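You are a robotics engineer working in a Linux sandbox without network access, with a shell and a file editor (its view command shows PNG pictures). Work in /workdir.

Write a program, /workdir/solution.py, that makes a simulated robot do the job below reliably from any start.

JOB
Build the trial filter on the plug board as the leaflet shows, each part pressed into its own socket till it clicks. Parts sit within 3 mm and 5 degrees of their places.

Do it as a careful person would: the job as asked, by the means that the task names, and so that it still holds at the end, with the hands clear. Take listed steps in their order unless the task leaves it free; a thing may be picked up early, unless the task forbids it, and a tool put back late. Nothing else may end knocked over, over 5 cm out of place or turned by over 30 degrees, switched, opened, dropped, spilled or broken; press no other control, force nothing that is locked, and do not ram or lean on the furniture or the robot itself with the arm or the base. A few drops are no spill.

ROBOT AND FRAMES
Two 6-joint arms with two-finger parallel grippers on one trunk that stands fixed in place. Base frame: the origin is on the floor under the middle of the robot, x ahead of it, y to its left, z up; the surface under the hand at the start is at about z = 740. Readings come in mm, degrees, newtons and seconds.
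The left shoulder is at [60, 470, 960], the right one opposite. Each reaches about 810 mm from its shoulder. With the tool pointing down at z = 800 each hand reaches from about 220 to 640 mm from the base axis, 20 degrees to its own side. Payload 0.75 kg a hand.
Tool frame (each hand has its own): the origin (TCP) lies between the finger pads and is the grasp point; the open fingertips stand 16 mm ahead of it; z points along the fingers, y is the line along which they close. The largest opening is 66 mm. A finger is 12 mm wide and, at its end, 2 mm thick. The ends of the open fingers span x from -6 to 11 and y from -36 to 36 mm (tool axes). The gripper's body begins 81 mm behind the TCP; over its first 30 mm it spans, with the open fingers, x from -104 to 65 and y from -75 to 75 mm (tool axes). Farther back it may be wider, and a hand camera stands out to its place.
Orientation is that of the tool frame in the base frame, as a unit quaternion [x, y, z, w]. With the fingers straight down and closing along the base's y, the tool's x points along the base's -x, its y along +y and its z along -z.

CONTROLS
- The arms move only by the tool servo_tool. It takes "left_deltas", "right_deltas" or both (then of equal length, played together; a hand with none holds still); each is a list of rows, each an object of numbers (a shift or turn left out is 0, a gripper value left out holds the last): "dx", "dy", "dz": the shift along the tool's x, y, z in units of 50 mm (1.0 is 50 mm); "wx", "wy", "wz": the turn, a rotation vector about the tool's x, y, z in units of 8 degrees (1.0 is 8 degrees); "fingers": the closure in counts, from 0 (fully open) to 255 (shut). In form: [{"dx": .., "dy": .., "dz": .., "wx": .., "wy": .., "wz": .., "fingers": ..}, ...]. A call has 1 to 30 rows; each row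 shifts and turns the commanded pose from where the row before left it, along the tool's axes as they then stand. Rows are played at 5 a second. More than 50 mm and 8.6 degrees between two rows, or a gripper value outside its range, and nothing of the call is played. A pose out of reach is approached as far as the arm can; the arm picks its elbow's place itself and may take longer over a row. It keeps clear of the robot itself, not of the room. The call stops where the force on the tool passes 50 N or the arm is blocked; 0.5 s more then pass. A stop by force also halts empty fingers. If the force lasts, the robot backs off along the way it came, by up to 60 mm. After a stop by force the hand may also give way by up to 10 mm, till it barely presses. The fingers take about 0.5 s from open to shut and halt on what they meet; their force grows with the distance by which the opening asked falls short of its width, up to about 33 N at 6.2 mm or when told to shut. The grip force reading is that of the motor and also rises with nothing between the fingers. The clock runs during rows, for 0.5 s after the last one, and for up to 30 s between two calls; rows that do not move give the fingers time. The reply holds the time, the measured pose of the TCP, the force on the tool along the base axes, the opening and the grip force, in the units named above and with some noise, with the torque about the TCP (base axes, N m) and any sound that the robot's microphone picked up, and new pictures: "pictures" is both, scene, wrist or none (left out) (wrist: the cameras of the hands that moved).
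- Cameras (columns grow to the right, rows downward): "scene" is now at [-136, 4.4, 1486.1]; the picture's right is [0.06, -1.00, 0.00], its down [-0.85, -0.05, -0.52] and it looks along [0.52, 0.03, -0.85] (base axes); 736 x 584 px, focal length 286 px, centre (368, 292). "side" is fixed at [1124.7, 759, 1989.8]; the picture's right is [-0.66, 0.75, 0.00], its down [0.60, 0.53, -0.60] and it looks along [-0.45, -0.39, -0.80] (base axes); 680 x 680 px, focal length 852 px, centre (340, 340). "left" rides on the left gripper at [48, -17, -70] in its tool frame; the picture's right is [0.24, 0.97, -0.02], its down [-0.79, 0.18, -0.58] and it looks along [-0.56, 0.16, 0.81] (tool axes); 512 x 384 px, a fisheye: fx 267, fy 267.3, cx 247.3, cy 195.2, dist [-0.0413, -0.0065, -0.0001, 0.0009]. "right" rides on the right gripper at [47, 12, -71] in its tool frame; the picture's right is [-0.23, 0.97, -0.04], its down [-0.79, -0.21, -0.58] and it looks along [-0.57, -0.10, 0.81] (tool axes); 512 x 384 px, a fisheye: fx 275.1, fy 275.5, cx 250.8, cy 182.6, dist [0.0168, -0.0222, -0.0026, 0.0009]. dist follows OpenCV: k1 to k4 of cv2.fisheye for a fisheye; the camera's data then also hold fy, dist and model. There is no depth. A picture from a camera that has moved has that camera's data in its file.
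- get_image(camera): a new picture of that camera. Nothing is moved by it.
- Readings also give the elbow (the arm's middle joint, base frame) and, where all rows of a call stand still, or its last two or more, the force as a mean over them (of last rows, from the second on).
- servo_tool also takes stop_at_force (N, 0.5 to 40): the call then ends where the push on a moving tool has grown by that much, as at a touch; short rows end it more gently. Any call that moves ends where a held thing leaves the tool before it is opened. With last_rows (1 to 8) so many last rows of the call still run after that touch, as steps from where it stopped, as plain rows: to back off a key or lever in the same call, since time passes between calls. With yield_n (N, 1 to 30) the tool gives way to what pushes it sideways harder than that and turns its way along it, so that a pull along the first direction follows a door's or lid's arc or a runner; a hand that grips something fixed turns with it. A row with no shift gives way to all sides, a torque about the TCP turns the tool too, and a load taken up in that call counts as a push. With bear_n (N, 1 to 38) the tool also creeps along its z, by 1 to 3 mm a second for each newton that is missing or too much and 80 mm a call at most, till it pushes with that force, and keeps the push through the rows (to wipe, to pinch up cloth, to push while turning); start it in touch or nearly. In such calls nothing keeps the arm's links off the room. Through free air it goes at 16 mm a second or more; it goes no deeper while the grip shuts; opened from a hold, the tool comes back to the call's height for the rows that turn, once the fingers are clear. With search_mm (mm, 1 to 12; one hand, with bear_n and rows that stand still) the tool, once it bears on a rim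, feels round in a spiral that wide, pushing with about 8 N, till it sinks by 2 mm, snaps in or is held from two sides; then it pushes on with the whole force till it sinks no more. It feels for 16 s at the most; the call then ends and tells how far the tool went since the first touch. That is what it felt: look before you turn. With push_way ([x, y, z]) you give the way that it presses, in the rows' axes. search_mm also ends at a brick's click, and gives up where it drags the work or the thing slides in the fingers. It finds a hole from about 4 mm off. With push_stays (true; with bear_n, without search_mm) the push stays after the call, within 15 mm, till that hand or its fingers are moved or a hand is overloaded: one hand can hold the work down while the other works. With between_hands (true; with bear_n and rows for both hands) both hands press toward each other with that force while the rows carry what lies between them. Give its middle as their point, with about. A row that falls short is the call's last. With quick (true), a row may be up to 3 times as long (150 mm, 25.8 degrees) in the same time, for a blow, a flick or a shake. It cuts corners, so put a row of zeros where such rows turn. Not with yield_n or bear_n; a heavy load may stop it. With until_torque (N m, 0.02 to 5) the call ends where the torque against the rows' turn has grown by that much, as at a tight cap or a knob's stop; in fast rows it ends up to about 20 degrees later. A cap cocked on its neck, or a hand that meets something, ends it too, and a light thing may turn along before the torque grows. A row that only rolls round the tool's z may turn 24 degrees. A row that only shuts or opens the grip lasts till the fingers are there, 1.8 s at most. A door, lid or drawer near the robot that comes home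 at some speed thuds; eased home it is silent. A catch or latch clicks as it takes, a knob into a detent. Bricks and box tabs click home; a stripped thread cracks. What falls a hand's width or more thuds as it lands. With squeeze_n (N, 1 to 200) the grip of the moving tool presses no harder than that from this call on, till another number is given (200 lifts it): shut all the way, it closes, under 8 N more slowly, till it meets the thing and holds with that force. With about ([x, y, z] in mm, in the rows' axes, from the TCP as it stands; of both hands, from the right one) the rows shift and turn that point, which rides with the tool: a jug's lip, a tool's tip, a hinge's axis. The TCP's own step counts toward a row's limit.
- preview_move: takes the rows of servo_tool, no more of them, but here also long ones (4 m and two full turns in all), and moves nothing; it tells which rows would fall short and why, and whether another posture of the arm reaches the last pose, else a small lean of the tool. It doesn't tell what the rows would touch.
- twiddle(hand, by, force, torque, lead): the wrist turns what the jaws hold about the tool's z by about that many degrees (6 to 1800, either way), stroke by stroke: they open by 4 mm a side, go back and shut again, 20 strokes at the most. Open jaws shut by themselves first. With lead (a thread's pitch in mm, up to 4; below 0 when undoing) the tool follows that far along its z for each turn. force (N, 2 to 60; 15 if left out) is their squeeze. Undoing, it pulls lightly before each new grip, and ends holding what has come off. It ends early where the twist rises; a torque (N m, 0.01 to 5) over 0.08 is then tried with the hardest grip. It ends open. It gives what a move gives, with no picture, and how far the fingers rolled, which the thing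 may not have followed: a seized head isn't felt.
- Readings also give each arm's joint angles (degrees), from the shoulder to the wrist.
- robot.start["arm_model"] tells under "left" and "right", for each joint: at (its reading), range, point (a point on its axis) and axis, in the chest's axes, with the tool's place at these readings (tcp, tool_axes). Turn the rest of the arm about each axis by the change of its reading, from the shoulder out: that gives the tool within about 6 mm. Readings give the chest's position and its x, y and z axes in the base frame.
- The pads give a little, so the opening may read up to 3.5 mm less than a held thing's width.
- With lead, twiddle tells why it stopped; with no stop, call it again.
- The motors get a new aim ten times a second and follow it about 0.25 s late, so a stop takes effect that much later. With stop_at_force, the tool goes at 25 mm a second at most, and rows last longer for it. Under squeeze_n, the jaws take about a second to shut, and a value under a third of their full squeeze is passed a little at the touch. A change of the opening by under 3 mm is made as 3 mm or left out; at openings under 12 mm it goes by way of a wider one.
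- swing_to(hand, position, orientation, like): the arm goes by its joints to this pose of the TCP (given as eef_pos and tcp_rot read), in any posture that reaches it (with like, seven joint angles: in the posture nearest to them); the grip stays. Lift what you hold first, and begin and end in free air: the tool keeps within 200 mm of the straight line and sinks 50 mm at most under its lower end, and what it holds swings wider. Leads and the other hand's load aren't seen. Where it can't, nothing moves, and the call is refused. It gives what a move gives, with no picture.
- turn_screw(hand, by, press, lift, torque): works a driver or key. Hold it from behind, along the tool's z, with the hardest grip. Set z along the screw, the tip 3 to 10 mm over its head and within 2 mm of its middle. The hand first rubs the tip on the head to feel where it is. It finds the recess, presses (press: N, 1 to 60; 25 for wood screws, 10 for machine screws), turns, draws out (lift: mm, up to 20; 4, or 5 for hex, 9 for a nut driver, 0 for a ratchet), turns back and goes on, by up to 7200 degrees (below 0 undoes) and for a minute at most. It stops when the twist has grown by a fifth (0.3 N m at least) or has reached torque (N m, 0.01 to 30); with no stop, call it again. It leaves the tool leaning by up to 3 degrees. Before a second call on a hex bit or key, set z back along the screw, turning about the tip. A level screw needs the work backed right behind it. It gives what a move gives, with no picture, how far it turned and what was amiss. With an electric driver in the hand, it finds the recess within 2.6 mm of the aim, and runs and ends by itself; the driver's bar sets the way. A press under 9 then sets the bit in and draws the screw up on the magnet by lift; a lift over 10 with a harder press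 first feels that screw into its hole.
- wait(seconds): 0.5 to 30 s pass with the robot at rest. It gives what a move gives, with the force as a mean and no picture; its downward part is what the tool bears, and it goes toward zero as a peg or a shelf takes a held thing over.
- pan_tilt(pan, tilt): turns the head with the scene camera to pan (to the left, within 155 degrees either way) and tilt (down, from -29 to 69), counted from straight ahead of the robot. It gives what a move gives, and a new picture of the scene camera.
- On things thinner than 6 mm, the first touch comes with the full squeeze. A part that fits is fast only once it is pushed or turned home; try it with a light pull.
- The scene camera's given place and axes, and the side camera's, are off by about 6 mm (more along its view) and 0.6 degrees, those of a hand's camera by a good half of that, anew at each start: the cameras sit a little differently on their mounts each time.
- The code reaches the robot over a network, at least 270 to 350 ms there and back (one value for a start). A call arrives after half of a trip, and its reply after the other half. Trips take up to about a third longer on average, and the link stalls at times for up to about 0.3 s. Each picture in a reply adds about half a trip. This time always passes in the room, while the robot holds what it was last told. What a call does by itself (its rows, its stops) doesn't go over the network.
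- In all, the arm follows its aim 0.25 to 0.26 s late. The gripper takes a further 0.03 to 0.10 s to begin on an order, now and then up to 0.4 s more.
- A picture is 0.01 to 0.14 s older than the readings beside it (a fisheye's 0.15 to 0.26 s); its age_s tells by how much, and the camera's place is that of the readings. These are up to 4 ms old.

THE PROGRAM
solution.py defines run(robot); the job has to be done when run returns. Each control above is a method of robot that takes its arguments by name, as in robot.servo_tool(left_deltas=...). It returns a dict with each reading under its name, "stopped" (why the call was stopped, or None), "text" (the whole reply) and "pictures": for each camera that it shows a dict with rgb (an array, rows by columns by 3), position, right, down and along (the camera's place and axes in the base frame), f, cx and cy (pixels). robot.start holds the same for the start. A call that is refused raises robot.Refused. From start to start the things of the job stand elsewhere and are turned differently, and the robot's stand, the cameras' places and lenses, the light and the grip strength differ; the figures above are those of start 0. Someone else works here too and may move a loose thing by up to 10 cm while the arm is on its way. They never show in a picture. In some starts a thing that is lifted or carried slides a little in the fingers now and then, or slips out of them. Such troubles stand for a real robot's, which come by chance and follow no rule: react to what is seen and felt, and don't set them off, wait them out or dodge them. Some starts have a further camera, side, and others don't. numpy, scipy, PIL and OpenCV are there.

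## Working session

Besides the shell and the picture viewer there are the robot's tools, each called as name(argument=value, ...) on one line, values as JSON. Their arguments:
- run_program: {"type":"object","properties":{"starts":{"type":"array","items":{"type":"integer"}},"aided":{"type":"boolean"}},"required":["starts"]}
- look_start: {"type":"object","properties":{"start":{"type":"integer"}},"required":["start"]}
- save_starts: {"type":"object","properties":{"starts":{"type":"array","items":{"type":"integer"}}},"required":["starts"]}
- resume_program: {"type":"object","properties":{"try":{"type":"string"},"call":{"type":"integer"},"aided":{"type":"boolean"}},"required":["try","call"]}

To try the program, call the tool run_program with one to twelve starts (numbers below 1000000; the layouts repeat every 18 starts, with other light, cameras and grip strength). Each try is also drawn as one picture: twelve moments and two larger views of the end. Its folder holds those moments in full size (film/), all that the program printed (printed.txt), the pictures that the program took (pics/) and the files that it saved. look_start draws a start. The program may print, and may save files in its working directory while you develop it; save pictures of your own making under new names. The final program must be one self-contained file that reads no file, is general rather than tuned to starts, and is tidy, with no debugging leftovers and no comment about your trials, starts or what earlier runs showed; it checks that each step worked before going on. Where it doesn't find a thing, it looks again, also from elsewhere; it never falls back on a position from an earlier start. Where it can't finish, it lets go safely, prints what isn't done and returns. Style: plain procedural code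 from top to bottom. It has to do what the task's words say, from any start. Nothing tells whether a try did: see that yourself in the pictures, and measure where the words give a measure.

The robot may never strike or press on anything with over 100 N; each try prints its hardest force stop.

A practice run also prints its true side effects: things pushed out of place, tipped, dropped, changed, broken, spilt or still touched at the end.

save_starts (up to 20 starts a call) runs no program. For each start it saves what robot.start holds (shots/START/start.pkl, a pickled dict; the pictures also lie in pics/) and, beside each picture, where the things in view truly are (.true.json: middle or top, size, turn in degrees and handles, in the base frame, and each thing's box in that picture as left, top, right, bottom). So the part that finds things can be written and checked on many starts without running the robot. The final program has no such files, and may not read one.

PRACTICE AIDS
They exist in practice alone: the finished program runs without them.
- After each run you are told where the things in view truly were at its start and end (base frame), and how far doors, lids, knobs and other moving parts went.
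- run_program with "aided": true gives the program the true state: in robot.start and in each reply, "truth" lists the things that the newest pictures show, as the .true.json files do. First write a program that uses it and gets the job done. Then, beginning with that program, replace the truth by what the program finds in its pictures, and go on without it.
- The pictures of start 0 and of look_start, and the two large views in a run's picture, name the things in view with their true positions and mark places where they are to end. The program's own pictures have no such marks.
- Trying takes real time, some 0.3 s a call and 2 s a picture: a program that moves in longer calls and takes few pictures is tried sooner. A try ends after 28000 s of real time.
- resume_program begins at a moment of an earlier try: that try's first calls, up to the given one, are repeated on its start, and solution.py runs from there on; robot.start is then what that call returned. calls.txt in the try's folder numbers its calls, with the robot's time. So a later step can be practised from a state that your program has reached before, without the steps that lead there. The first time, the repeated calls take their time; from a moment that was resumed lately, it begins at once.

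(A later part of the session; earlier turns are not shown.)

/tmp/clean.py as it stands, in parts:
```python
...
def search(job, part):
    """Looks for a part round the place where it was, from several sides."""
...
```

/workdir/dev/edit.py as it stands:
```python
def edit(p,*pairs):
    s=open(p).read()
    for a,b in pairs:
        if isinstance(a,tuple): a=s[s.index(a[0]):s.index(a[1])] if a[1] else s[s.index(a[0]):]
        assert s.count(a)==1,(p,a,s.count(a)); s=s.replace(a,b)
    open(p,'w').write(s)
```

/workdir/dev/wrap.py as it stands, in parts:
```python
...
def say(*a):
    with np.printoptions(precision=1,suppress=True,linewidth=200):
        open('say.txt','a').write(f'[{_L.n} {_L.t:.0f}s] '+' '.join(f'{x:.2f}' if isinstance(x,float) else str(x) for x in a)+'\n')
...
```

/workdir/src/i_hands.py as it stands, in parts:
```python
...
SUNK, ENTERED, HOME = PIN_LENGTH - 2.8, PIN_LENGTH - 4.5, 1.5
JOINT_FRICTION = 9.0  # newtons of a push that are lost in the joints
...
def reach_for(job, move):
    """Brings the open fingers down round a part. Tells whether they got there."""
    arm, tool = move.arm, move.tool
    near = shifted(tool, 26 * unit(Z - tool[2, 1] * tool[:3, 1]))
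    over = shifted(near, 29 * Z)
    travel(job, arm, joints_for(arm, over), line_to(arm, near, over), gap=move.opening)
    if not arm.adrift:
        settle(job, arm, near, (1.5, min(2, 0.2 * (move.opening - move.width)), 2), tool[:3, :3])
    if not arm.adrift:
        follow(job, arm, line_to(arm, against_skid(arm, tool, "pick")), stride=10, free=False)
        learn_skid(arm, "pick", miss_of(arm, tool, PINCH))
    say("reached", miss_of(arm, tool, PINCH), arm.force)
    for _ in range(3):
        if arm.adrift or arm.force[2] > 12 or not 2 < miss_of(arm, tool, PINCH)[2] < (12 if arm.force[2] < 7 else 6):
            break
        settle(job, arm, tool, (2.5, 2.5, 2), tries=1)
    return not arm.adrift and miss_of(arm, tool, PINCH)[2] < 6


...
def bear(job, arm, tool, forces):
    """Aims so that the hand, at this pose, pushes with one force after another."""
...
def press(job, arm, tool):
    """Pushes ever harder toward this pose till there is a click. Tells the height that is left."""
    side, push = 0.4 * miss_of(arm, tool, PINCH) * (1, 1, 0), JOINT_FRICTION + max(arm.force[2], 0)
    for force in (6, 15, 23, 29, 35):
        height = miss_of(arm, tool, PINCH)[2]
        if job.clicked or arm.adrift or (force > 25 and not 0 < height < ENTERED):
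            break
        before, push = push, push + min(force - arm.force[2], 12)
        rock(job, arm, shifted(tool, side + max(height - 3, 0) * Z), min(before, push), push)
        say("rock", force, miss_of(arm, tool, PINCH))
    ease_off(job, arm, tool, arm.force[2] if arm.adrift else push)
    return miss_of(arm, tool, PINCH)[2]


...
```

```bash
cd /workdir && grep -n "PIN_LENGTH" src/d_parts.py | head -2; awk -F'[][ ]' '$2>=644 && $2<=668' runs/028_start1002/say.txt | grep -v -E "settle|snap" | cut -c1-150; echo; awk -F'[][ ]' '$2>=745 && $2<=782' runs/028_start1002/say.txt | grep -v -E "snap " | cut -c1-150
```

```text
9:WIDTH, THICKNESS, PIN_LENGTH = 34.0, 17.0, 15.0
39:PINS = [block((x - 1.7, x + 1.7), (-1.5, 1.5), (-PIN_LENGTH, 0)) for x in (-PIN_OFFSET, PIN_OFFSET)]
[644 1513s] shut 32.80 34.00 [-1.  -0.3 -0.2]
[646 1519s] held 0.80 [-3.4 -0.2  5.8  0.   3.6 -0. ]
[650 1526s] hover [ 0.6 -0.1 19. ] [ 2.8  0.7 -3.8] [ 1.8 -0.1]
[651 1528s] down [ 2.2  1.9 13.3] [-4.8 -5.2 16.5]
[652 1531s] circle 1.50 [ 1.6  0.9 13.3] [-3.3 -4.4 14.2]
[653 1536s] circle 3 [ 4.2  2.1 12.3] [-4.6 -5.2 15.2]
[654 1538s] held 0.81 [-3.7  0.7  2.8 -0.   3.5  0. ]
[655 1540s] hover [-0.  -0.5 19.6] [-0.1 -0.   2.6] [ 2.3 -0. ]
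[656 1542s] down [ 1.4  1.6 14.5] [-4.5 -5.1 16.1]
[657 1546s] circle 1.50 [ 2.1  1.7 14.3] [-3.8 -4.2 14.3]
[658 1551s] circle 3 [ 3.   1.8 13.7] [-4.1 -4.  14.7]
[659 1553s] held 0.85 [-4.6  0.9  2.2  0.   2.3 -0. ]
[666 1563s] hover [-0.3 -0.5 19.4] [ 2.4  1.6 -2.3] [2.8 0. ]
[667 1565s] down [-2.8  2.1 12.9] [-10.   -4.8  17.6]
[668 1569s] circle 1.50 [-0.3  1.  11.2] [-10.   -3.   17.1]

[745 1754s] reached [-0.8 -1.6 -0.6] [ 3.7 -1.6  2.9]
[746 1756s] shut 32.80 34.00 [-0.9 -1.  -0.7]
[748 1764s] held 1.29 [-0.6 -0.   0.1 -0.   0.7  0. ]
[749 1766s]    settle [ 0.3 -3.1  0.3] [ 4.5 -0.9 -0.   7.3  5.1 -6. ]
[750 1768s]    settle [-0.7 -2.   0.1] [ 4.4  0.5 -0.1 -0.1  3.8  2.7]
[751 1769s]    settle [ 1.2 -0.1 -0.8] [-0.3  0.3  2.2 -2.8 -0.6  3.7]
[752 1770s]    settle [ 1.8 -0.8 -1.7] [-1.5  0.4  2.1  3.5 -1.8  4.1]
[753 1772s]    settle [-0.8 -3.2 -0.8] [ 5.3  0.4  1.9 -1.1  1.5  4.8]
[754 1773s]    settle [-1.6 -2.6 -0.1] [ 5.   0.7 -0.8  1.   2.3 -4.4]
[755 1774s]    settle [-1.2 -0.4  0.5] [ 1.8  0.6 -2.2  1.2  2.2 -1.2]
[756 1776s] hover [-0.6 -0.  20.5] [0.4 0.4 0.9] [ 1.1 -0.1]
[757 1778s] down [ 0.1  0.1 10.4] [0.8 0.7 8.4]
[758 1781s]    bear [ -0.  -0. -15.] miss [ 0.6 -1.2 -0.7] [-0.  -0.4  0. ] F [-4.   5.4  9. ]
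[758 1781s] rock 6 [ 0.6 -1.3  6.7]
[759 1784s]    bear [ -0.  -0. -21.] miss [ 0.6 -0.5  1.6] [ 0.1 -0.3 -0.1] F [ 0.4  4.1 17.7]
[759 1784s] rock 15 [ 0.6 -0.6  5.2]
[760 1787s]    bear [ -0.   -0.  -26.2] miss [ 0.7 -0.7  2.3] [-0.1 -0.2 -0. ] F [ 1.   5.8 21.9]
[760 1787s] rock 23 [ 0.8 -0.8  4.6]
[761 1790s]    bear [ -0.   -0.  -33.3] miss [ 0.9 -0.7  1.7] [-0.1 -0.1 -0.1] F [-2.   6.4 26.9]
[761 1790s] rock 29 [ 0.9 -0.8  3.3]
[762 1793s]    bear [ -0.   -0.  -41.4] miss [ 0.9 -3.6 -4.6] [-0.7 -0.3 -0.3] F [-7.   8.7 26.5]
[762 1793s] rock 35 [ 1.  -3.7 -4.4]
[763 1794s]    bear [ -0.   -0.  -23.4] miss [-0.  -0.1 -0.3] [-0.4 -0.  -0.3] F [-5.5  9.1 15.4]
[764 1796s]    bear [ -0.   -0.  -14.3] miss [-0.2 -0.2 -0.3] [-0.1  0.1 -0.2] F [-3.8  6.5  7.5]
[764 1796s] NO CLICK -4.64
[766 1800s]    settle [0.7 3.6 0.4] [ 5.3 -2.   2.2  1.9  1.9  0.5]
[767 1801s]    settle [0.1 1.7 1.2] [ 2.7 -2.2  0.9  1.9  2.7  1.6]
[768 1802s]    settle [-1.2 -0.9  1.3] [-1.2 -1.8  0.1  0.9  2.5  0.3]
[769 1803s]    settle [3.6 2.4 0.5] [ 4.6  1.  -4.4  6.   1.7 -6.5]
[770 1805s]    settle [ 3.8  1.8 -0.3] [ 4.8  2.5 -2.5 -3.5 -0.5  0.1]
[771 1806s]    settle [ 1.1  2.3 -1.9] [ 1.9  2.2 -1.8  7.8 -0.7 -6.7]
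[772 1807s]    settle [-0.7  0.8 -0.1] [-1.1 -1.7  0.7  6.9 -1.3 -0.7]
[775 1812s] ABOVE [-1.5 -3.1  5.1] 21.80 [ 0.1 -2.1  6.9]
[776 1815s]    bear [ -0.  -0. -15.] miss [-1.  -2.9  2.5] [ 0.1 -0.   0. ] F [ 0.6 -1.8 16. ]
[776 1815s] rock 6 [-1.6 -4.1  4.6]
[777 1818s]    bear [ -0.  -0. -14.] miss [-1.2 -3.8  2.6] [ 0.  -0.2  0.1] F [ 0.9 -2.3 17.4]
[777 1818s] rock 15 [-1.8 -5.1  4.2]
[778 1821s] !! {'heard': 'snap'}
[778 1821s]    bear [ -0.   -0.  -19.6] miss [-0.6 -4.1 -0.7] [-0.4 -0.1 -0.1] F [ 1.4 -0.8 17.1]
[778 1821s] rock 23 [-1.2 -5.3  0.5]
[779 1823s]    bear [-0.  -0.  -9.1] miss [-0.1 -0.2 -0. ] [-0.2 -0.1 -0.2] F [-1.2  3.2  7.1]
[779 1823s] pressed from above 22.10 True
[781 1824s] TRUE [('earth link', 757.0, 1)]
[781 1824s] HEIGHT -0.20 0.70
[782 1826s] SEATED
[782 1826s] ===== 10 earth link
[782 1826s] look [-240.9 -154.5  -16.5] 165 0.47 left
```

```bash
cd /workdir && python3 - <<'E'
import re,glob,numpy as np
rows=[]
for f in sorted(glob.glob('runs/028_start*/say.txt')):
    L=open(f).read().splitlines()
    for i,l in enumerate(L):
        if re.search(r'\] (clicked|NO CLICK|pressed from above)',l):
            j=i-1; seq=[]
            while 'rock' not in L[j]:
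                if 'bear' in L[j]: seq.append(L[j])
                j-=1
            seq.append(L[j-1]); seq=seq[::-1]
            def p(s):
                a=[np.array(x.split(),float) for x in re.findall(r'\[([-0-9. e+]+)\]',s.split('bear')[1])]
                return a[0][2],a[1][2],a[3][2]
            rows.append([p(s) for s in seq])
print(len(rows),'n ease',np.bincount([len(r)-1 for r in rows]))
print('F before',np.percentile([r[0][2] for r in rows],[0,5,25,50,75,100]))
print('push-F before',np.percentile([-r[0][0]-r[0][2] for r in rows],[0,5,25,50,75,95,100]))
print('F after',np.percentile([r[-1][2] for r in rows],[0,5,25,50,75,100]))
print('rise',np.percentile([r[-1][1] for r in rows],[0,5,25,50,75,95,100]))
E
grep -n "^def play" -A42 src/f_move.py
```

```text
144 n ease [ 0 38 88 18]
F before [ 1.7   11.745 16.4   20.55  26.05  37.6  ]
push-F before [-5.    -1.07   2.9    5.05   7.4   11.055 32.6  ]
F after [-1.    1.    3.7   5.45  7.   10.1 ]
rise [-3.3   -0.485 -0.2    0.     0.125  0.4    0.8  ]
60:def play(job, arm, aims, gap=None, **options):
61-    """Gives the joints one aim after another, five a second, and the fingers an opening."""
62-    aims = [*np.linspace(arm.aim, aims[0], int(np.abs(aims[0] - arm.aim).sum() / 0.2) + 2)[1:-1], *aims]
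63-    for first in range(0, len(aims), 30):
64-        batch = aims[first:first + 30]
65-        tools = [forward(arm, joints) for joints in [arm.aim, *batch]]
66-        rows = [servo_row(a, b) for a, b in zip(tools, tools[1:])]
67-        if gap is not None:
68-            rows[0]["fingers"] = int(np.clip(round(255 * (1 - gap / WIDE_OPEN)), 0, 255))
69-        if np.any(np.array([apart(a, b) for a, b in zip(tools, tools[1:])]) > (48, 8.2)):
70-            options = dict(options, quick=True)
71-        reply = take_readings(job, job.robot.servo_tool(**{arm.name + "_deltas": rows}, **options))
72-        arm.aim = batch[-1]
73-        if reply["stopped"] or "out of reach" in reply["text"]:
74-            arm.dropped |= "left the tool" in reply["text"]
75-            for either in job.arms:
76-                either.aim, either.adrift = either.joints, True
77-            break
78-    return reply
79-
80-
81-def pin_aim(job, arm):
82-    """Gives the arm an aim that is known exactly, which it isn't at the start or after a stop."""
83-    aim = arm.joints + lead(arm, arm.joints, np.zeros(6))
84-    tool = forward(arm, aim)
85-    try:
86-        reply = job.robot.swing_to(hand=arm.name, position=tool[:3, 3].tolist(),
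87-                                   orientation=Rotation.from_matrix(tool[:3, :3]).as_quat().tolist(),
88-                                   like=np.insert(np.degrees(aim), 2, 0).tolist())
89-    except job.robot.Refused:
90-        say("pin refused")
91-        return
92-    take_readings(job, reply)
93-    arm.aim, arm.adrift = aim, False
94-
95-
96-def subdivided(path, step):
97-    counts = np.abs(np.diff(path, axis=0) * (1, 1, 1, 0.5, 0.5, 0.3)).max(1) // step + 2
98-    return np.concatenate([path[:1]] + [np.linspace(a, b, int(n))[1:] for a, b, n in zip(path, path[1:], counts)])
99-
100-
101-def pace(arm, path, stride):
102-    """Spreads rows along a path of joint angles, at most a stride (mm) apart, gently at both ends."""
```

```bash
cd /workdir && python3 - <<'E'
import sys; sys.path.insert(0,'dev')
from edit import edit
edit('src/i_hands.py',
("""    for _ in range(3):
        push -= 0.8 * (arm.force[2] - 4)
        bear(job, arm, here, [-push * Z])
        if arm.force[2] < 8:
            break
""","""    for _ in range(3):
        if arm.force[2] < 8:
            break
        push = min(push, arm.force[2] + JOINT_FRICTION) - 0.8 * (arm.force[2] - 4)
        bear(job, arm, here, [-push * Z])
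"""),
("if job.clicked or arm.adrift or (force > 25 and not 0 < height < ENTERED):","if job.clicked or arm.adrift or height < -5 or (force > 25 and not 0 < height < ENTERED):"))
E
rm -rf src_ctx8_a; cp -r src src_ctx8_a; python3 dev/final.py; cp solution.py final_v2.py; wc -l solution.py; grep -n -E "say\(|note\(|truth|open\(" solution.py; grep -n "def height_in_socket" -A6 solution.py
```

```text
unused globals {'_'}
UNDEFINED in withdraw {'refusal'}
UNDEFINED in run {'refusal'}
2035 lines; long: []
2035 solution.py
856:def height_in_socket(picture, kind, seat):
857-    """How far a part that is seen from near by stands above its seat."""
858-    shifts = block((-0.5, 0, 0.5), (0,), np.arange(-2, 9, 0.2)) @ seat[:3, :3].T
859-    return shifts[fine_scores(picture, kind, seat, shifts).argmax(), 2]
860-
861-
862-# ---------------------------------------------------------------- finding the things on the bench
```

run_program(starts=[1010,1011,1012,1013,1014,1015,1016,1017,1018,1019])

```text
start 1010: the program ran to its end; ended at 1660 s after 680 calls; force stops 0; side effects: none; picture: runs/029_start1010/film.png
truly, at the start (base frame, mm): fuse plug middle [304.0, -514.0, 758.0], turned 157.0 degrees; large choke middle [263.0, -338.0, 758.0], turned -1.0 degrees; small choke middle [687.0, 400.0, 758.0], turned -118.0 degrees; line link middle [623.0, 356.0, 758.0], turned 2.0 degrees; neutral link middle [674.0, -411.0, 758.0], turned -149.0 degrees; large choke middle [368.0, 398.0, 758.0], turned -105.0 degrees; small choke middle [330.0, 229.0, 758.0], turned -72.0 degrees; neutral link middle [477.0, -279.0, 758.0], turned -75.0 degrees; earth link middle [328.0, 476.0, 758.0], turned -11.0 degrees; ferrite plug middle [272.0, 3.0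, 758.0], turned 171.0 degrees; earth link middle [567.0, 201.0, 758.0], turned -1.0 degrees; earth link middle [446.0, 231.0, 758.0], turned 121.0 degrees; varistor plug middle [384.0, -451.0, 758.0], turned -117.0 degrees; resistor plug middle [482.0, 456.0, 758.0], turned -139.0 degrees; film capacitor middle [398.0, -280.0, 760.0], turned 2.0 degrees; film capacitor middle [252.0, 135.0, 758.0], turned -131.0 degrees
truly, at the end (base frame, mm): fuse plug middle [491.0, 160.0, 781.0], turned 92.0 degrees; large choke middle [363.0, 35.0, 793.0], turned 92.0 degrees; small choke middle [499.0, -81.0, 789.0], turned 92.0 degrees; line link middle [504.0, -200.0, 783.0], turned 92.0 degrees; neutral link middle [372.0, -205.0, 783.0], turned 92.0 degrees; large choke middle [495.0, 40.0, 793.0], turned 92.0 degrees; small choke middle [367.0, -85.0, 789.0], turned 92.0 degrees; neutral link middle [359.0, 155.0, 783.0], turned 92.0 degrees; earth link middle [313.0, 153.0, 782.0], turned -88.0 degrees; ferrite plug middle [317.0, 33.0, 783.0], turned 92.0 degrees; earth link middle [326.0, -207.0, 782.0], turned -88.0 degrees; earth link middle [321.0, -87.0, 783.0], turned 92.0 degrees; varistor plug middle [426.0, 121.0, 788.0], turned 2.0 degrees; resistor plug middle [428.0, 73.0, 781.0], turned 2.0 degrees; film capacitor middle [434.0, -119.0, 788.0], turned -178.0 degrees; film capacitor middle [430.0, 1.0, 787.0], turned 2.0 degrees

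start 1011: the program ran to its end; ended at 1684 s after 676 calls; force stops 0; side effects: none; picture: runs/029_start1011/film.png
truly, at the start (base frame, mm): fuse plug middle [280.0, -262.0, 758.0], turned 177.0 degrees; large choke middle [458.0, -400.0, 758.0], turned 99.0 degrees; small choke middle [296.0, 223.0, 758.0], turned -47.0 degrees; line link middle [295.0, 288.0, 758.0], turned -17.0 degrees; neutral link middle [651.0, -264.0, 758.0], turned 147.0 degrees; large choke middle [285.0, 412.0, 758.0], turned -156.0 degrees; small choke middle [300.0, 154.0, 758.0], turned 161.0 degrees; neutral link middle [621.0, -422.0, 758.0], turned 13.0 degrees; earth link middle [605.0, 216.0, 758.0], turned -120.0 degrees; ferrite plug middle [298.0, -40.0, 758.0], turned -8.0 degrees; earth link middle [332.0, 505.0, 758.0], turned 37.0 degrees; earth link middle [726.0, 273.0, 758.0], turned 66.0 degrees; varistor plug middle [412.0, -235.0, 758.0], turned 74.0 degrees; resistor plug middle [700.0, 406.0, 758.0], turned -102.0 degrees; film capacitor middle [296.0, -126.0, 758.0], turned 11.0 degrees; film capacitor middle [528.0, 279.0, 758.0], turned -94.0 degrees
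truly, at the end (base frame, mm): fuse plug middle [536.0, 209.0, 780.0], turned 89.0 degrees; large choke middle [401.0, 92.0, 792.0], turned 89.0 degrees; small choke middle [531.0, -30.0, 788.0], turned 89.0 degrees; line link middle [529.0, -151.0, 782.0], turned 89.0 degrees; neutral link middle [397.0, -148.0, 782.0], turned 89.0 degrees; large choke middle [533.0, 90.0, 792.0], turned 89.0 degrees; small choke middle [399.0, -28.0, 788.0], turned 89.0 degrees; neutral link middle [404.0, 212.0, 782.0], turned 89.0 degrees; earth link middle [351.0, -148.0, 782.0], turned 89.0 degrees; ferrite plug middle [356.0, 93.0, 783.0], turned 89.0 degrees; earth link middle [357.0, 213.0, 782.0], turned 89.0 degrees; earth link middle [353.0, -28.0, 782.0], turned 89.0 degrees; varistor plug middle [469.0, 175.0, 788.0], turned -1.0 degrees; resistor plug middle [468.0, 126.0, 780.0], turned -1.0 degrees; film capacitor middle [464.0, -66.0, 786.0], turned 179.0 degrees; film capacitor middle [466.0, 55.0, 786.0], turned -1.0 degrees

start 1012: the program ran to its end; ended at 1557 s after 637 calls; force stops 0; side effects: none; picture: runs/029_start1012/film.png
truly, at the start (base frame, mm): fuse plug middle [403.0, -298.0, 756.0], turned -140.0 degrees; large choke middle [213.0, -245.0, 753.0], turned -102.0 degrees; small choke middle [682.0, 400.0, 753.0], turned -83.0 degrees; line link middle [652.0, 184.0, 753.0], turned 13.0 degrees; neutral link middle [240.0, -321.0, 753.0], turned -160.0 degrees; large choke middle [389.0, 214.0, 753.0], turned -104.0 degrees; small choke middle [645.0, 332.0, 753.0], turned 120.0 degrees; neutral link middle [312.0, -297.0, 753.0], turned 17.0 degrees; earth link middle [289.0, 412.0, 753.0], turned -148.0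 degrees; ferrite plug middle [441.0, -542.0, 753.0], turned -125.0 degrees; earth link middle [254.0, 186.0, 753.0], turned -92.0 degrees; earth link middle [480.0, 211.0, 753.0], turned -73.0 degrees; varistor plug middle [430.0, -487.0, 753.0], turned -7.0 degrees; resistor plug middle [400.0, 399.0, 753.0], turned 103.0 degrees; film capacitor middle [617.0, -433.0, 753.0], turned -11.0 degrees; film capacitor middle [235.0, 131.0, 753.0], turned -95.0 degrees
truly, at the end (base frame, mm): fuse plug middle [497.0, 129.0, 775.0], turned 88.0 degrees; large choke middle [492.0, 9.0, 787.0], turned 88.0 degrees; small choke middle [488.0, -112.0, 783.0], turned 88.0 degrees; line link middle [484.0, -232.0, 777.0], turned 88.0 degrees; neutral link middle [365.0, 133.0, 777.0], turned 88.0 degrees; large choke middle [360.0, 12.0, 788.0], turned 88.0 degrees; small choke middle [357.0, -107.0, 783.0], turned 88.0 degrees; neutral link middle [353.0, -227.0, 777.0], turned -92.0 degrees; earth link middle [319.0, 135.0, 777.0], turned -92.0 degrees; ferrite plug middle [315.0, 14.0, 778.0], turned 88.0 degrees; earth link middle [310.0, -105.0, 777.0], turned 88.0 degrees; earth link middle [307.0, -225.0, 777.0], turned -92.0 degrees; varistor plug middle [429.0, 94.0, 783.0], turned 178.0 degrees; resistor plug middle [427.0, 47.0, 775.0], turned -2.0 degrees; film capacitor middle [421.0, -145.0, 782.0], turned 178.0 degrees; film capacitor middle [425.0, -25.0, 781.0], turned -2.0 degrees

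start 1013: the program ran to its end; ended at 1624 s after 694 calls; force stops 0; side effects: none; picture: runs/029_start1013/film.png
truly, at the start (base frame, mm): fuse plug middle [376.0, -186.0, 756.0], turned -71.0 degrees; large choke middle [677.0, -385.0, 756.0], turned -49.0 degrees; small choke middle [408.0, 569.0, 756.0], turned 67.0 degrees; line link middle [312.0, 556.0, 756.0], turned -96.0 degrees; neutral link middle [266.0, -326.0, 756.0], turned -17.0 degrees; large choke middle [686.0, 377.0, 756.0], turned 115.0 degrees; small choke middle [497.0, 316.0, 756.0], turned 71.0 degrees; neutral link middle [441.0, -192.0, 757.0], turned 179.0 degrees; earth link middle [334.0, 409.0, 775.0], turned 3.0 degrees; ferrite plug middle [266.0, -258.0, 756.0], turned -147.0 degrees; earth link middle [611.0, 544.0, 756.0], turned -101.0 degrees; earth link middle [311.0, 359.0, 756.0], turned 99.0 degrees; varistor plug middle [668.0, -225.0, 756.0], turned 167.0 degrees; resistor plug middle [294.0, 152.0, 756.0], turned 74.0 degrees; film capacitor middle [528.0, -386.0, 756.0], turned -82.0 degrees; film capacitor middle [371.0, 498.0, 756.0], turned -108.0 degrees
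truly, at the end (base frame, mm): fuse plug middle [531.0, 250.0, 778.0], turned 90.0 degrees; large choke middle [530.0, 130.0, 791.0], turned 90.0 degrees; small choke middle [530.0, 10.0, 787.0], turned 90.0 degrees; line link middle [530.0, -111.0, 780.0], turned 90.0 degrees; neutral link middle [397.0, -110.0, 780.0], turned 90.0 degrees; large choke middle [398.0, 130.0, 791.0], turned 90.0 degrees; small choke middle [398.0, 10.0, 786.0], turned 90.0 degrees; neutral link middle [399.0, 250.0, 780.0], turned -90.0 degrees; earth link middle [353.0, 250.0, 780.0], turned 90.0 degrees; ferrite plug middle [352.0, 130.0, 781.0], turned 90.0 degrees; earth link middle [352.0, -110.0, 781.0], turned 90.0 degrees; earth link middle [352.0, 10.0, 780.0], turned 90.0 degrees; varistor plug middle [464.0, 214.0, 786.0], turned 0.0 degrees; resistor plug middle [464.0, 166.0, 779.0], turned 0.0 degrees; film capacitor middle [464.0, 94.0, 785.0], turned 0.0 degrees; film capacitor middle [463.0, -26.0, 785.0], turned 0.0 degrees

start 1014: the program ran to its end; ended at 1589 s after 666 calls; force stops 0; side effects: none; picture: runs/029_start1014/film.png
truly, at the start (base frame, mm): fuse plug middle [310.0, -81.0, 748.0], turned -175.0 degrees; large choke middle [279.0, -234.0, 748.0], turned 115.0 degrees; small choke middle [428.0, 577.0, 748.0], turned 112.0 degrees; line link middle [519.0, 597.0, 748.0], turned 26.0 degrees; neutral link middle [601.0, -375.0, 748.0], turned 107.0 degrees; large choke middle [557.0, 375.0, 748.0], turned -111.0 degrees; small choke middle [319.0, 83.0, 748.0], turned 25.0 degrees; neutral link middle [313.0, -147.0, 748.0], turned 134.0 degrees; earth link middle [380.0, 376.0, 748.0], turned 62.0 degrees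; ferrite plug middle [530.0, -323.0, 748.0], turned -85.0 degrees; earth link middle [607.0, 552.0, 748.0], turned -72.0 degrees; earth link middle [716.0, 401.0, 748.0], turned -107.0 degrees; varistor plug middle [704.0, -193.0, 748.0], turned -128.0 degrees; resistor plug middle [620.0, 265.0, 748.0], turned 76.0 degrees; film capacitor middle [451.0, -343.0, 748.0], turned 45.0 degrees; film capacitor middle [306.0, 283.0, 748.0], turned 106.0 degrees
truly, at the end (base frame, mm): fuse plug middle [558.0, 296.0, 771.0], turned 89.0 degrees; large choke middle [557.0, 176.0, 783.0], turned 89.0 degrees; small choke middle [556.0, 56.0, 779.0], turned 89.0 degrees; line link middle [554.0, -65.0, 773.0], turned 89.0 degrees; neutral link middle [426.0, 297.0, 774.0], turned -91.0 degrees; large choke middle [425.0, 177.0, 783.0], turned 89.0 degrees; small choke middle [424.0, 57.0, 779.0], turned 89.0 degrees; neutral link middle [423.0, -64.0, 773.0], turned 89.0 degrees; earth link middle [377.0, 57.0, 773.0], turned 89.0 degrees; ferrite plug middle [379.0, 177.0, 774.0], turned 89.0 degrees; earth link middle [376.0, -63.0, 773.0], turned 89.0 degrees; earth link middle [380.0, 298.0, 774.0], turned 89.0 degrees; varistor plug middle [491.0, 260.0, 779.0], turned -1.0 degrees; resistor plug middle [491.0, 212.0, 771.0], turned -1.0 degrees; film capacitor middle [489.0, 20.0, 777.0], turned 179.0 degrees; film capacitor middle [490.0, 140.0, 777.0], turned -1.0 degrees

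start 1015: the program ran to its end; ended at 1895 s after 774 calls; force stops 0; side effects: none; picture: runs/029_start1015/film.png
truly, at the start (base frame, mm): fuse plug middle [310.0, -272.0, 754.0], turned 164.0 degrees; large choke middle [285.0, -138.0, 754.0], turned -158.0 degrees; small choke middle [286.0, 499.0, 754.0], turned 62.0 degrees; line link middle [721.0, 304.0, 754.0], turned -8.0 degrees; neutral link middle [438.0, -421.0, 754.0], turned -12.0 degrees; large choke middle [382.0, 483.0, 754.0], turned -124.0 degrees; small choke middle [255.0, 326.0, 754.0], turned 177.0 degrees; neutral link middle [372.0, -201.0, 754.0], turned 74.0 degrees; earth link middle [708.0, 425.0, 754.0], turned -171.0 degrees; ferrite plug middle [357.0, -369.0, 754.0], turned -153.0 degrees; earth link middle [561.0, 509.0, 754.0], turned -37.0 degrees; earth link middle [468.0, 561.0, 754.0], turned 87.0 degrees; varistor plug middle [486.0, -196.0, 754.0], turned -126.0 degrees; resistor plug middle [261.0, 408.0, 754.0], turned 114.0 degrees; film capacitor middle [302.0, -5.0, 754.0], turned -162.0 degrees; film capacitor middle [632.0, 298.0, 754.0], turned -61.0 degrees
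truly, at the end (base frame, mm): fuse plug middle [518.0, 245.0, 777.0], turned 94.0 degrees; large choke middle [395.0, 116.0, 789.0], turned 94.0 degrees; small choke middle [535.0, 5.0, 784.0], turned 94.0 degrees; line link middle [543.0, -115.0, 779.0], turned 94.0 degrees; neutral link middle [387.0, 235.0, 778.0], turned -86.0 degrees; large choke middle [527.0, 125.0, 789.0], turned 94.0 degrees; small choke middle [403.0, -4.0, 784.0], turned 94.0 degrees; neutral link middle [412.0, -124.0, 778.0], turned 94.0 degrees; earth link middle [357.0, -7.0, 779.0], turned 94.0 degrees; ferrite plug middle [349.0, 113.0, 780.0], turned 94.0 degrees; earth link middle [366.0, -127.0, 779.0], turned 94.0 degrees; earth link middle [341.0, 232.0, 779.0], turned 94.0 degrees; varistor plug middle [455.0, 204.0, 785.0], turned 4.0 degrees; resistor plug middle [458.0, 156.0, 777.0], turned 4.0 degrees; film capacitor middle [463.0, 84.0, 783.0], turned 4.0 degrees; film capacitor middle [472.0, -36.0, 783.0], turned 4.0 degrees

start 1016: the simulator could not run this start; take another

start 1017: the program ran to its end; ended at 1599 s after 685 calls; force stops 0; side effects: none; picture: runs/029_start1017/film.png
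truly, at the start (base frame, mm): fuse plug middle [608.0, -211.0, 753.0], turned -110.0 degrees; large choke middle [433.0, -426.0, 753.0], turned -28.0 degrees; small choke middle [285.0, 232.0, 753.0], turned -42.0 degrees; line link middle [242.0, 116.0, 753.0], turned 47.0 degrees; neutral link middle [516.0, -435.0, 753.0], turned -174.0 degrees; large choke middle [333.0, 479.0, 753.0], turned 166.0 degrees; small choke middle [492.0, 515.0, 753.0], turned -16.0 degrees; neutral link middle [367.0, -452.0, 753.0], turned 67.0 degrees; earth link middle [313.0, 280.0, 753.0], turned -103.0 degrees; ferrite plug middle [533.0, -256.0, 753.0], turned 67.0 degrees; earth link middle [614.0, 231.0, 753.0], turned -178.0 degrees; earth link middle [508.0, 255.0, 753.0], turned -112.0 degrees; varistor plug middle [231.0, -262.0, 753.0], turned 86.0 degrees; resistor plug middle [597.0, 103.0, 753.0], turned -2.0 degrees; film capacitor middle [256.0, -113.0, 753.0], turned -23.0 degrees; film capacitor middle [401.0, 438.0, 753.0], turned 44.0 degrees
truly, at the end (base frame, mm): fuse plug middle [525.0, 189.0, 776.0], turned 88.0 degrees; large choke middle [522.0, 69.0, 788.0], turned 88.0 degrees; small choke middle [386.0, -47.0, 783.0], turned 88.0 degrees; line link middle [515.0, -171.0, 777.0], turned 88.0 degrees; neutral link middle [393.0, 193.0, 777.0], turned -92.0 degrees; large choke middle [389.0, 73.0, 787.0], turned 88.0 degrees; small choke middle [518.0, -51.0, 783.0], turned 88.0 degrees; neutral link middle [383.0, -168.0, 778.0], turned 88.0 degrees; earth link middle [337.0, -166.0, 777.0], turned -92.0 degrees; ferrite plug middle [343.0, 74.0, 778.0], turned 88.0 degrees; earth link middle [347.0, 194.0, 777.0], turned -92.0 degrees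; earth link middle [340.0, -46.0, 778.0], turned 88.0 degrees; varistor plug middle [458.0, 155.0, 783.0], turned -2.0 degrees; resistor plug middle [456.0, 107.0, 775.0], turned -2.0 degrees; film capacitor middle [454.0, 35.0, 782.0], turned -2.0 degrees; film capacitor middle [451.0, -85.0, 782.0], turned -2.0 degrees

start 1018: the program ran to its end; ended at 1657 s after 695 calls; force stops 0; side effects: none; picture: runs/029_start1018/film.png
truly, at the start (base frame, mm): fuse plug middle [278.0, -224.0, 750.0], turned -155.0 degrees; large choke middle [254.0, -295.0, 750.0], turned 139.0 degrees; small choke middle [317.0, 121.0, 750.0], turned 152.0 degrees; line link middle [303.0, 228.0, 750.0], turned 91.0 degrees; neutral link middle [461.0, -222.0, 752.0], turned 0.0 degrees; large choke middle [385.0, 506.0, 750.0], turned -5.0 degrees; small choke middle [307.0, 357.0, 750.0], turned 157.0 degrees; neutral link middle [570.0, -217.0, 750.0], turned 0.0 degrees; earth link middle [682.0, 368.0, 750.0], turned -103.0 degrees; ferrite plug middle [289.0, 52.0, 750.0], turned -85.0 degrees; earth link middle [537.0, 511.0, 750.0], turned -58.0 degrees; earth link middle [601.0, 246.0, 750.0], turned -21.0 degrees; varistor plug middle [422.0, -375.0, 750.0], turned -85.0 degrees; resistor plug middle [293.0, 519.0, 750.0], turned 99.0 degrees; film capacitor middle [274.0, -97.0, 750.0], turned 165.0 degrees; film capacitor middle [624.0, 288.0, 750.0], turned -90.0 degrees
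truly, at the end (base frame, mm): fuse plug middle [545.0, 218.0, 773.0], turned 88.0 degrees; large choke middle [409.0, 102.0, 785.0], turned 88.0 degrees; small choke middle [406.0, -18.0, 780.0], turned 88.0 degrees; line link middle [535.0, -142.0, 775.0], turned 88.0 degrees; neutral link middle [413.0, 222.0, 775.0], turned -92.0 degrees; large choke middle [541.0, 98.0, 785.0], turned 88.0 degrees; small choke middle [538.0, -22.0, 781.0], turned 88.0 degrees; neutral link middle [403.0, -139.0, 774.0], turned 88.0 degrees; earth link middle [357.0, -137.0, 774.0], turned 88.0 degrees; ferrite plug middle [363.0, 103.0, 775.0], turned 88.0 degrees; earth link middle [367.0, 223.0, 775.0], turned 88.0 degrees; earth link middle [360.0, -18.0, 774.0], turned 88.0 degrees; varistor plug middle [477.0, 184.0, 780.0], turned -2.0 degrees; resistor plug middle [476.0, 136.0, 774.0], turned -2.0 degrees; film capacitor middle [471.0, -57.0, 779.0], turned -2.0 degrees; film capacitor middle [474.0, 64.0, 779.0], turned -2.0 degrees

start 1019: the program ran to its end; ended at 1487 s after 602 calls; force stops 0; side effects: none; picture: runs/029_start1019/film.png
truly, at the start (base frame, mm): fuse plug middle [726.0, -377.0, 757.0], turned 135.0 degrees; large choke middle [572.0, -483.0, 757.0], turned 18.0 degrees; small choke middle [236.0, 304.0, 757.0], turned -179.0 degrees; line link middle [287.0, 92.0, 757.0], turned -159.0 degrees; neutral link middle [382.0, -474.0, 757.0], turned -49.0 degrees; large choke middle [614.0, 177.0, 757.0], turned -112.0 degrees; small choke middle [705.0, 286.0, 757.0], turned 59.0 degrees; neutral link middle [636.0, -463.0, 757.0], turned -41.0 degrees; earth link middle [624.0, 326.0, 757.0], turned -120.0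 degrees; ferrite plug middle [299.0, -166.0, 757.0], turned 141.0 degrees; earth link middle [261.0, 164.0, 757.0], turned -79.0 degrees; earth link middle [463.0, 252.0, 757.0], turned -62.0 degrees; varistor plug middle [719.0, -282.0, 757.0], turned 12.0 degrees; resistor plug middle [289.0, 16.0, 757.0], turned -44.0 degrees; film capacitor middle [593.0, -266.0, 757.0], turned -84.0 degrees; film capacitor middle [368.0, 432.0, 757.0], turned 28.0 degrees
truly, at the end (base frame, mm): fuse plug middle [520.0, 174.0, 779.0], turned 97.0 degrees; large choke middle [403.0, 39.0, 791.0], turned 97.0 degrees; small choke middle [418.0, -81.0, 787.0], turned 97.0 degrees; line link middle [564.0, -183.0, 781.0], turned 97.0 degrees; neutral link middle [389.0, 158.0, 781.0], turned 97.0 degrees; large choke middle [534.0, 55.0, 791.0], turned 97.0 degrees; small choke middle [549.0, -65.0, 788.0], turned 97.0 degrees; neutral link middle [433.0, -200.0, 781.0], turned 97.0 degrees; earth link middle [387.0, -205.0, 782.0], turned 97.0 degrees; ferrite plug middle [358.0, 33.0, 782.0], turned 97.0 degrees; earth link middle [372.0, -86.0, 781.0], turned 97.0 degrees; earth link middle [343.0, 153.0, 781.0], turned 97.0 degrees; varistor plug middle [458.0, 130.0, 788.0], turned 7.0 degrees; resistor plug middle [464.0, 83.0, 780.0], turned 7.0 degrees; film capacitor middle [473.0, 11.0, 786.0], turned 7.0 degrees; film capacitor middle [487.0, -108.0, 786.0], turned -173.0 degrees
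```

```bash
cd /workdir; ls runs/029_start1010 runs/029_start1010/film; ls runs/029_start1010/pics | grep png | tail -8; grep -n "def check_sockets" -A32 solution.py; grep -n "^SOCKETS" -B3 -A16 solution.py; python3 -c "
from PIL import Image; import glob
print(Image.open('runs/029_start1010/film.png').size,[ (f[-12:],Image.open(f).size) for f in sorted(glob.glob('runs/029_start1010/film/*.png'))][-3:])"
```

```text
runs/029_start1010:
calls.txt
film
film.png
pics
printed.txt
solution.py

runs/029_start1010/film:
00_0s.png
01_54s.png
02_94s.png
03_175s.png
04_281s.png
05_392s.png
06_598s.png
07_787s.png
08_971s.png
09_1196s.png
10_1397s.png
11_1660s.png
699_left.png
712_right.png
718_right.png
735_right.png
737_right.png
738_right.png
739_right.png
740_right.png
1674:def check_sockets(job):
1675-    """Looks over the board; a socket whose part isn't seen in it no longer counts as filled."""
1676-    pictures = list(filter(None, (look_at(job, np.array([x, -20, 0]), 230) for x in (-140, 0, 140))))
1677-    for index, part in list(job.filled.items()):
1678-        if not seen_in_place(job, pictures, part):
1679-            del job.filled[index]
1680-            part.seated = False
1681-            search(job, part)
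1682-
1683-
1684-# ---------------------------------------------------------------- picking up, laying down and plugging in
1685-
1686-# A plug's heights over the board at which its pins have found the holes, are well in, and are home.
1687-SUNK, ENTERED, HOME = PIN_LENGTH - 2.8, PIN_LENGTH - 4.5, 1.5
1688-JOINT_FRICTION = 9.0  # newtons of a push that are lost in the joints
1689-
1690-
1691-def lift_hand(job, arm, height=55):
1692-    follow(job, arm, line_to(arm, shifted(tool_at(arm), height * Z)), stride=30, rest=0, free=False)
1693-
1694-
1695-def outward_axes(arm):
1696-    """The level ways from an arm's shoulder toward its hand, and across that."""
1697-    outward = unit((tool_at(arm)[:3, 3] - apply(arm.base, arm.shoulder)) * (1, 1, 0))
1698-    return np.array([outward, np.cross(Z, outward)])
1699-
1700-
1701-def against_skid(arm, tool, purpose):
1702-    """This pose, shifted against the way in which the hand has lately strayed on its way down."""
1703-    return shifted(tool, -arm.skids[purpose] @ outward_axes(arm))
1704-
1705-
1706-def learn_skid(arm, purpose, miss):
282-BOARD_BOX = (-225.0, 225.0, -137.0, 97.0)
283-ROUGH_BOARD_HEIGHT = 767.0  # in the base frame; only for the first look, the hands' cameras then measure it
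284-# The leaflet's step, the part, and the socket's x, y and turn.
285:SOCKETS = [
286-    (2, "fuse", -180, 66, 0), (2, "large choke", -60, 66, 0),
287-    (2, "small choke", 60, 66, 0), (2, "line link", 180, 66, 0),
288-    (2, "neutral link", -180, -66, 0), (2, "large choke", -60, -66, 0),
289-    (2, "small choke", 60, -66, 0), (2, "neutral link", 180, -66, 0),
290-    (3, "earth link", -180, -112, 0), (3, "ferrite", -60, -112, 0),
291-    (3, "earth link", 60, -112, 0), (3, "earth link", 180, -112, 0),
292-    (3, "varistor", -144, 0, 90), (3, "resistor", -96, 0, 90),
293-    (3, "film capacitor", -24, 0, 90), (3, "film capacitor", 96, 0, 90),
294-    (3, "4.7 nF capacitor", 24, 22, 90), (3, "4.7 nF capacitor", 24, -22, 90),
295-    (3, "1 nF capacitor", 144, 22, 90), (3, "1 nF capacitor", 144, -22, 90),
296-]
297-SEATS = [pose(turn(Z, angle), (x, y, 0)) for _, _, x, y, angle in SOCKETS]
298-PIN_OFFSET = 9.5
299-PAD_HALF = 14.5
300-HOLES = np.concatenate([apply(seat, [(-PIN_OFFSET, 0, 0), (PIN_OFFSET, 0, 0)]) for seat in SEATS])
301-# The printed wires, from end to end.
(1280, 1000) [('09_1196s.png', (640, 400)), ('10_1397s.png', (640, 400)), ('11_1660s.png', (640, 400))]
```

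View /workdir/runs/029_start1010/film.png

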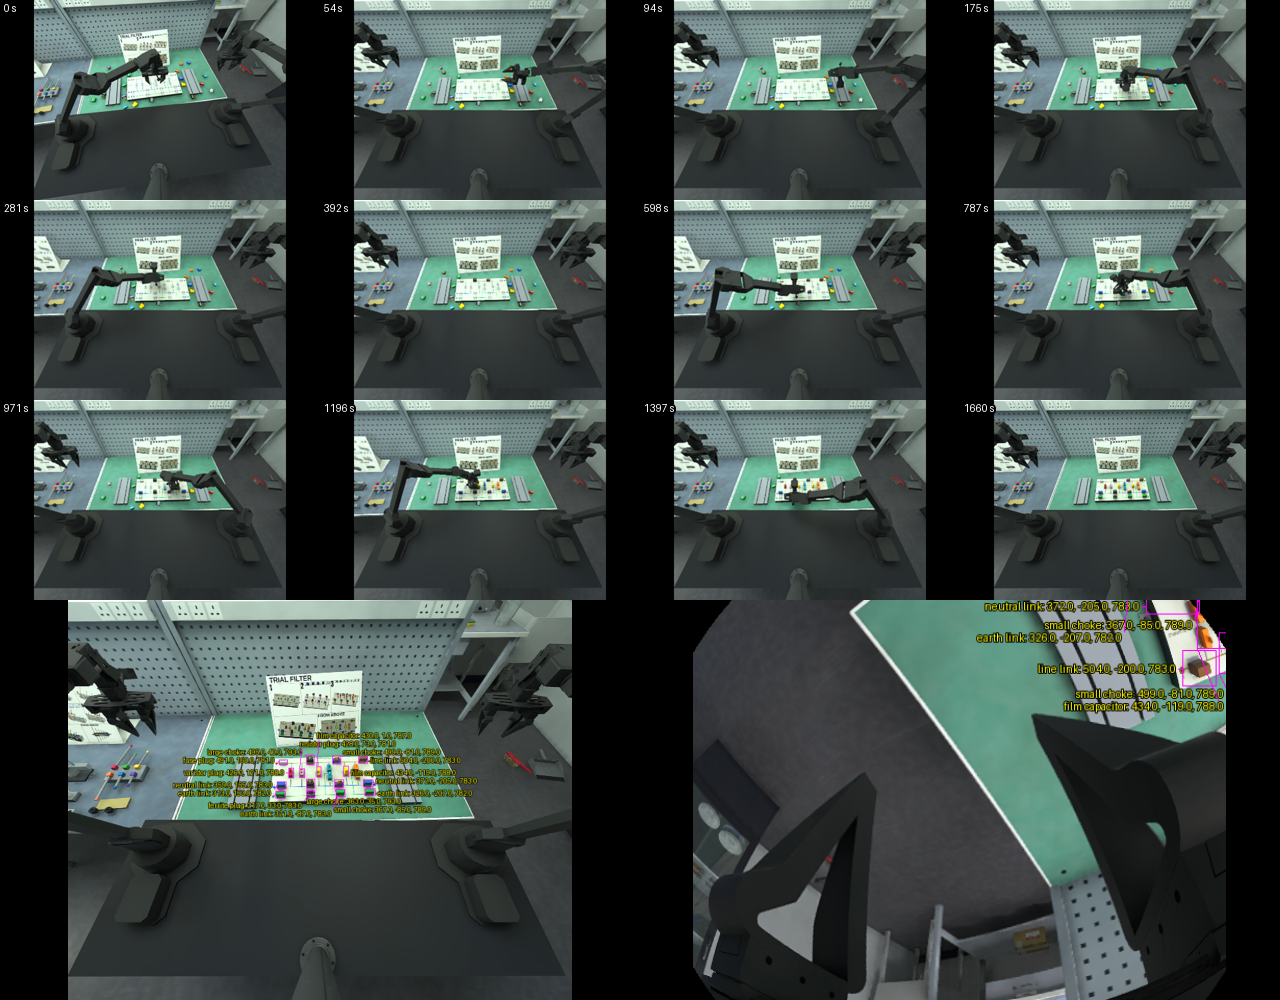

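```bash
cd /workdir && cat > dev/ends.py <<'E'
import sys,glob,os
from PIL import Image,ImageDraw
ds=sorted(d for d in glob.glob(f'/workdir/runs/{sys.argv[1]}_start*') if glob.glob(d+'/pics/*.png'))
k=int(sys.argv[2]) if len(sys.argv)>2 else -1
W=3 if len(ds)<=9 else 4
M=Image.new('RGB',(512*W,384*((len(ds)+W-1)//W)))
for i,d in enumerate(ds):
    f=sorted(glob.glob(d+'/pics/*.png'),key=lambda f:int(os.path.basename(f).split('_')[0]))[k]
    im=Image.open(f).convert('RGB'); ImageDraw.Draw(im).text((4,4),d[-4:],fill=(255,255,0))
    M.paste(im,(512*(i%W),384*(i//W)))
M.save('/workdir/m.png')
E
python3 dev/ends.py 029; wc -c runs/029_start*/printed.txt; head -c 900 runs/029_start1010/calls.txt; tail -3 runs/029_start1010/calls.txt | cut -c1-250
```

```text
0 runs/029_start1010/printed.txt
0 runs/029_start1011/printed.txt
0 runs/029_start1012/printed.txt
0 runs/029_start1013/printed.txt
0 runs/029_start1014/printed.txt
0 runs/029_start1015/printed.txt
0 runs/029_start1017/printed.txt
0 runs/029_start1018/printed.txt
0 runs/029_start1019/printed.txt
0 total
1 1.0 s swing_to
2 4.8 s servo_tool
3 5.9 s swing_to
4 8.0 s servo_tool
5 9.5 s pan_tilt
6 13.7 s servo_tool
7 17.0 s servo_tool
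8 20.4 s servo_tool
9 23.5 s servo_tool
10 27.4 s servo_tool
11 31.5 s servo_tool
12 36.1 s servo_tool
13 39.0 s servo_tool
14 44.0 s servo_tool
15 47.3 s servo_tool
16 50.7 s servo_tool
17 53.9 s servo_tool
18 57.0 s servo_tool
19 61.0 s servo_tool
20 64.8 s servo_tool
21 69.8 s servo_tool
22 72.7 s servo_tool
23 75.5 s servo_tool
24 78.7 s servo_tool
25 81.8 s servo_tool
26 84.8 s servo_tool
27 87.7 s servo_tool
28 90.8 s servo_tool
29 93.7 s servo_tool
30 96.9 s servo_tool
31 99.9 s servo_tool
32 103.3 s servo_tool
33 106.5 s servo_tool
34 112.1 s servo_tool
35 114.9 s servo_tool
36 117.9 s servo_tool
37 120.8 s servo_tool
38 123.8 s servo_tool
39 126.7 s servo_tool
40 129.8 s servo_tool
41 132.8 s servo_tool
42 157.1 s servo_tool
43 160.6 s servo_tool
44 16678 1654.6 s servo_tool
679 1656.3 s servo_tool
680 1660.2 s servo_tool
```

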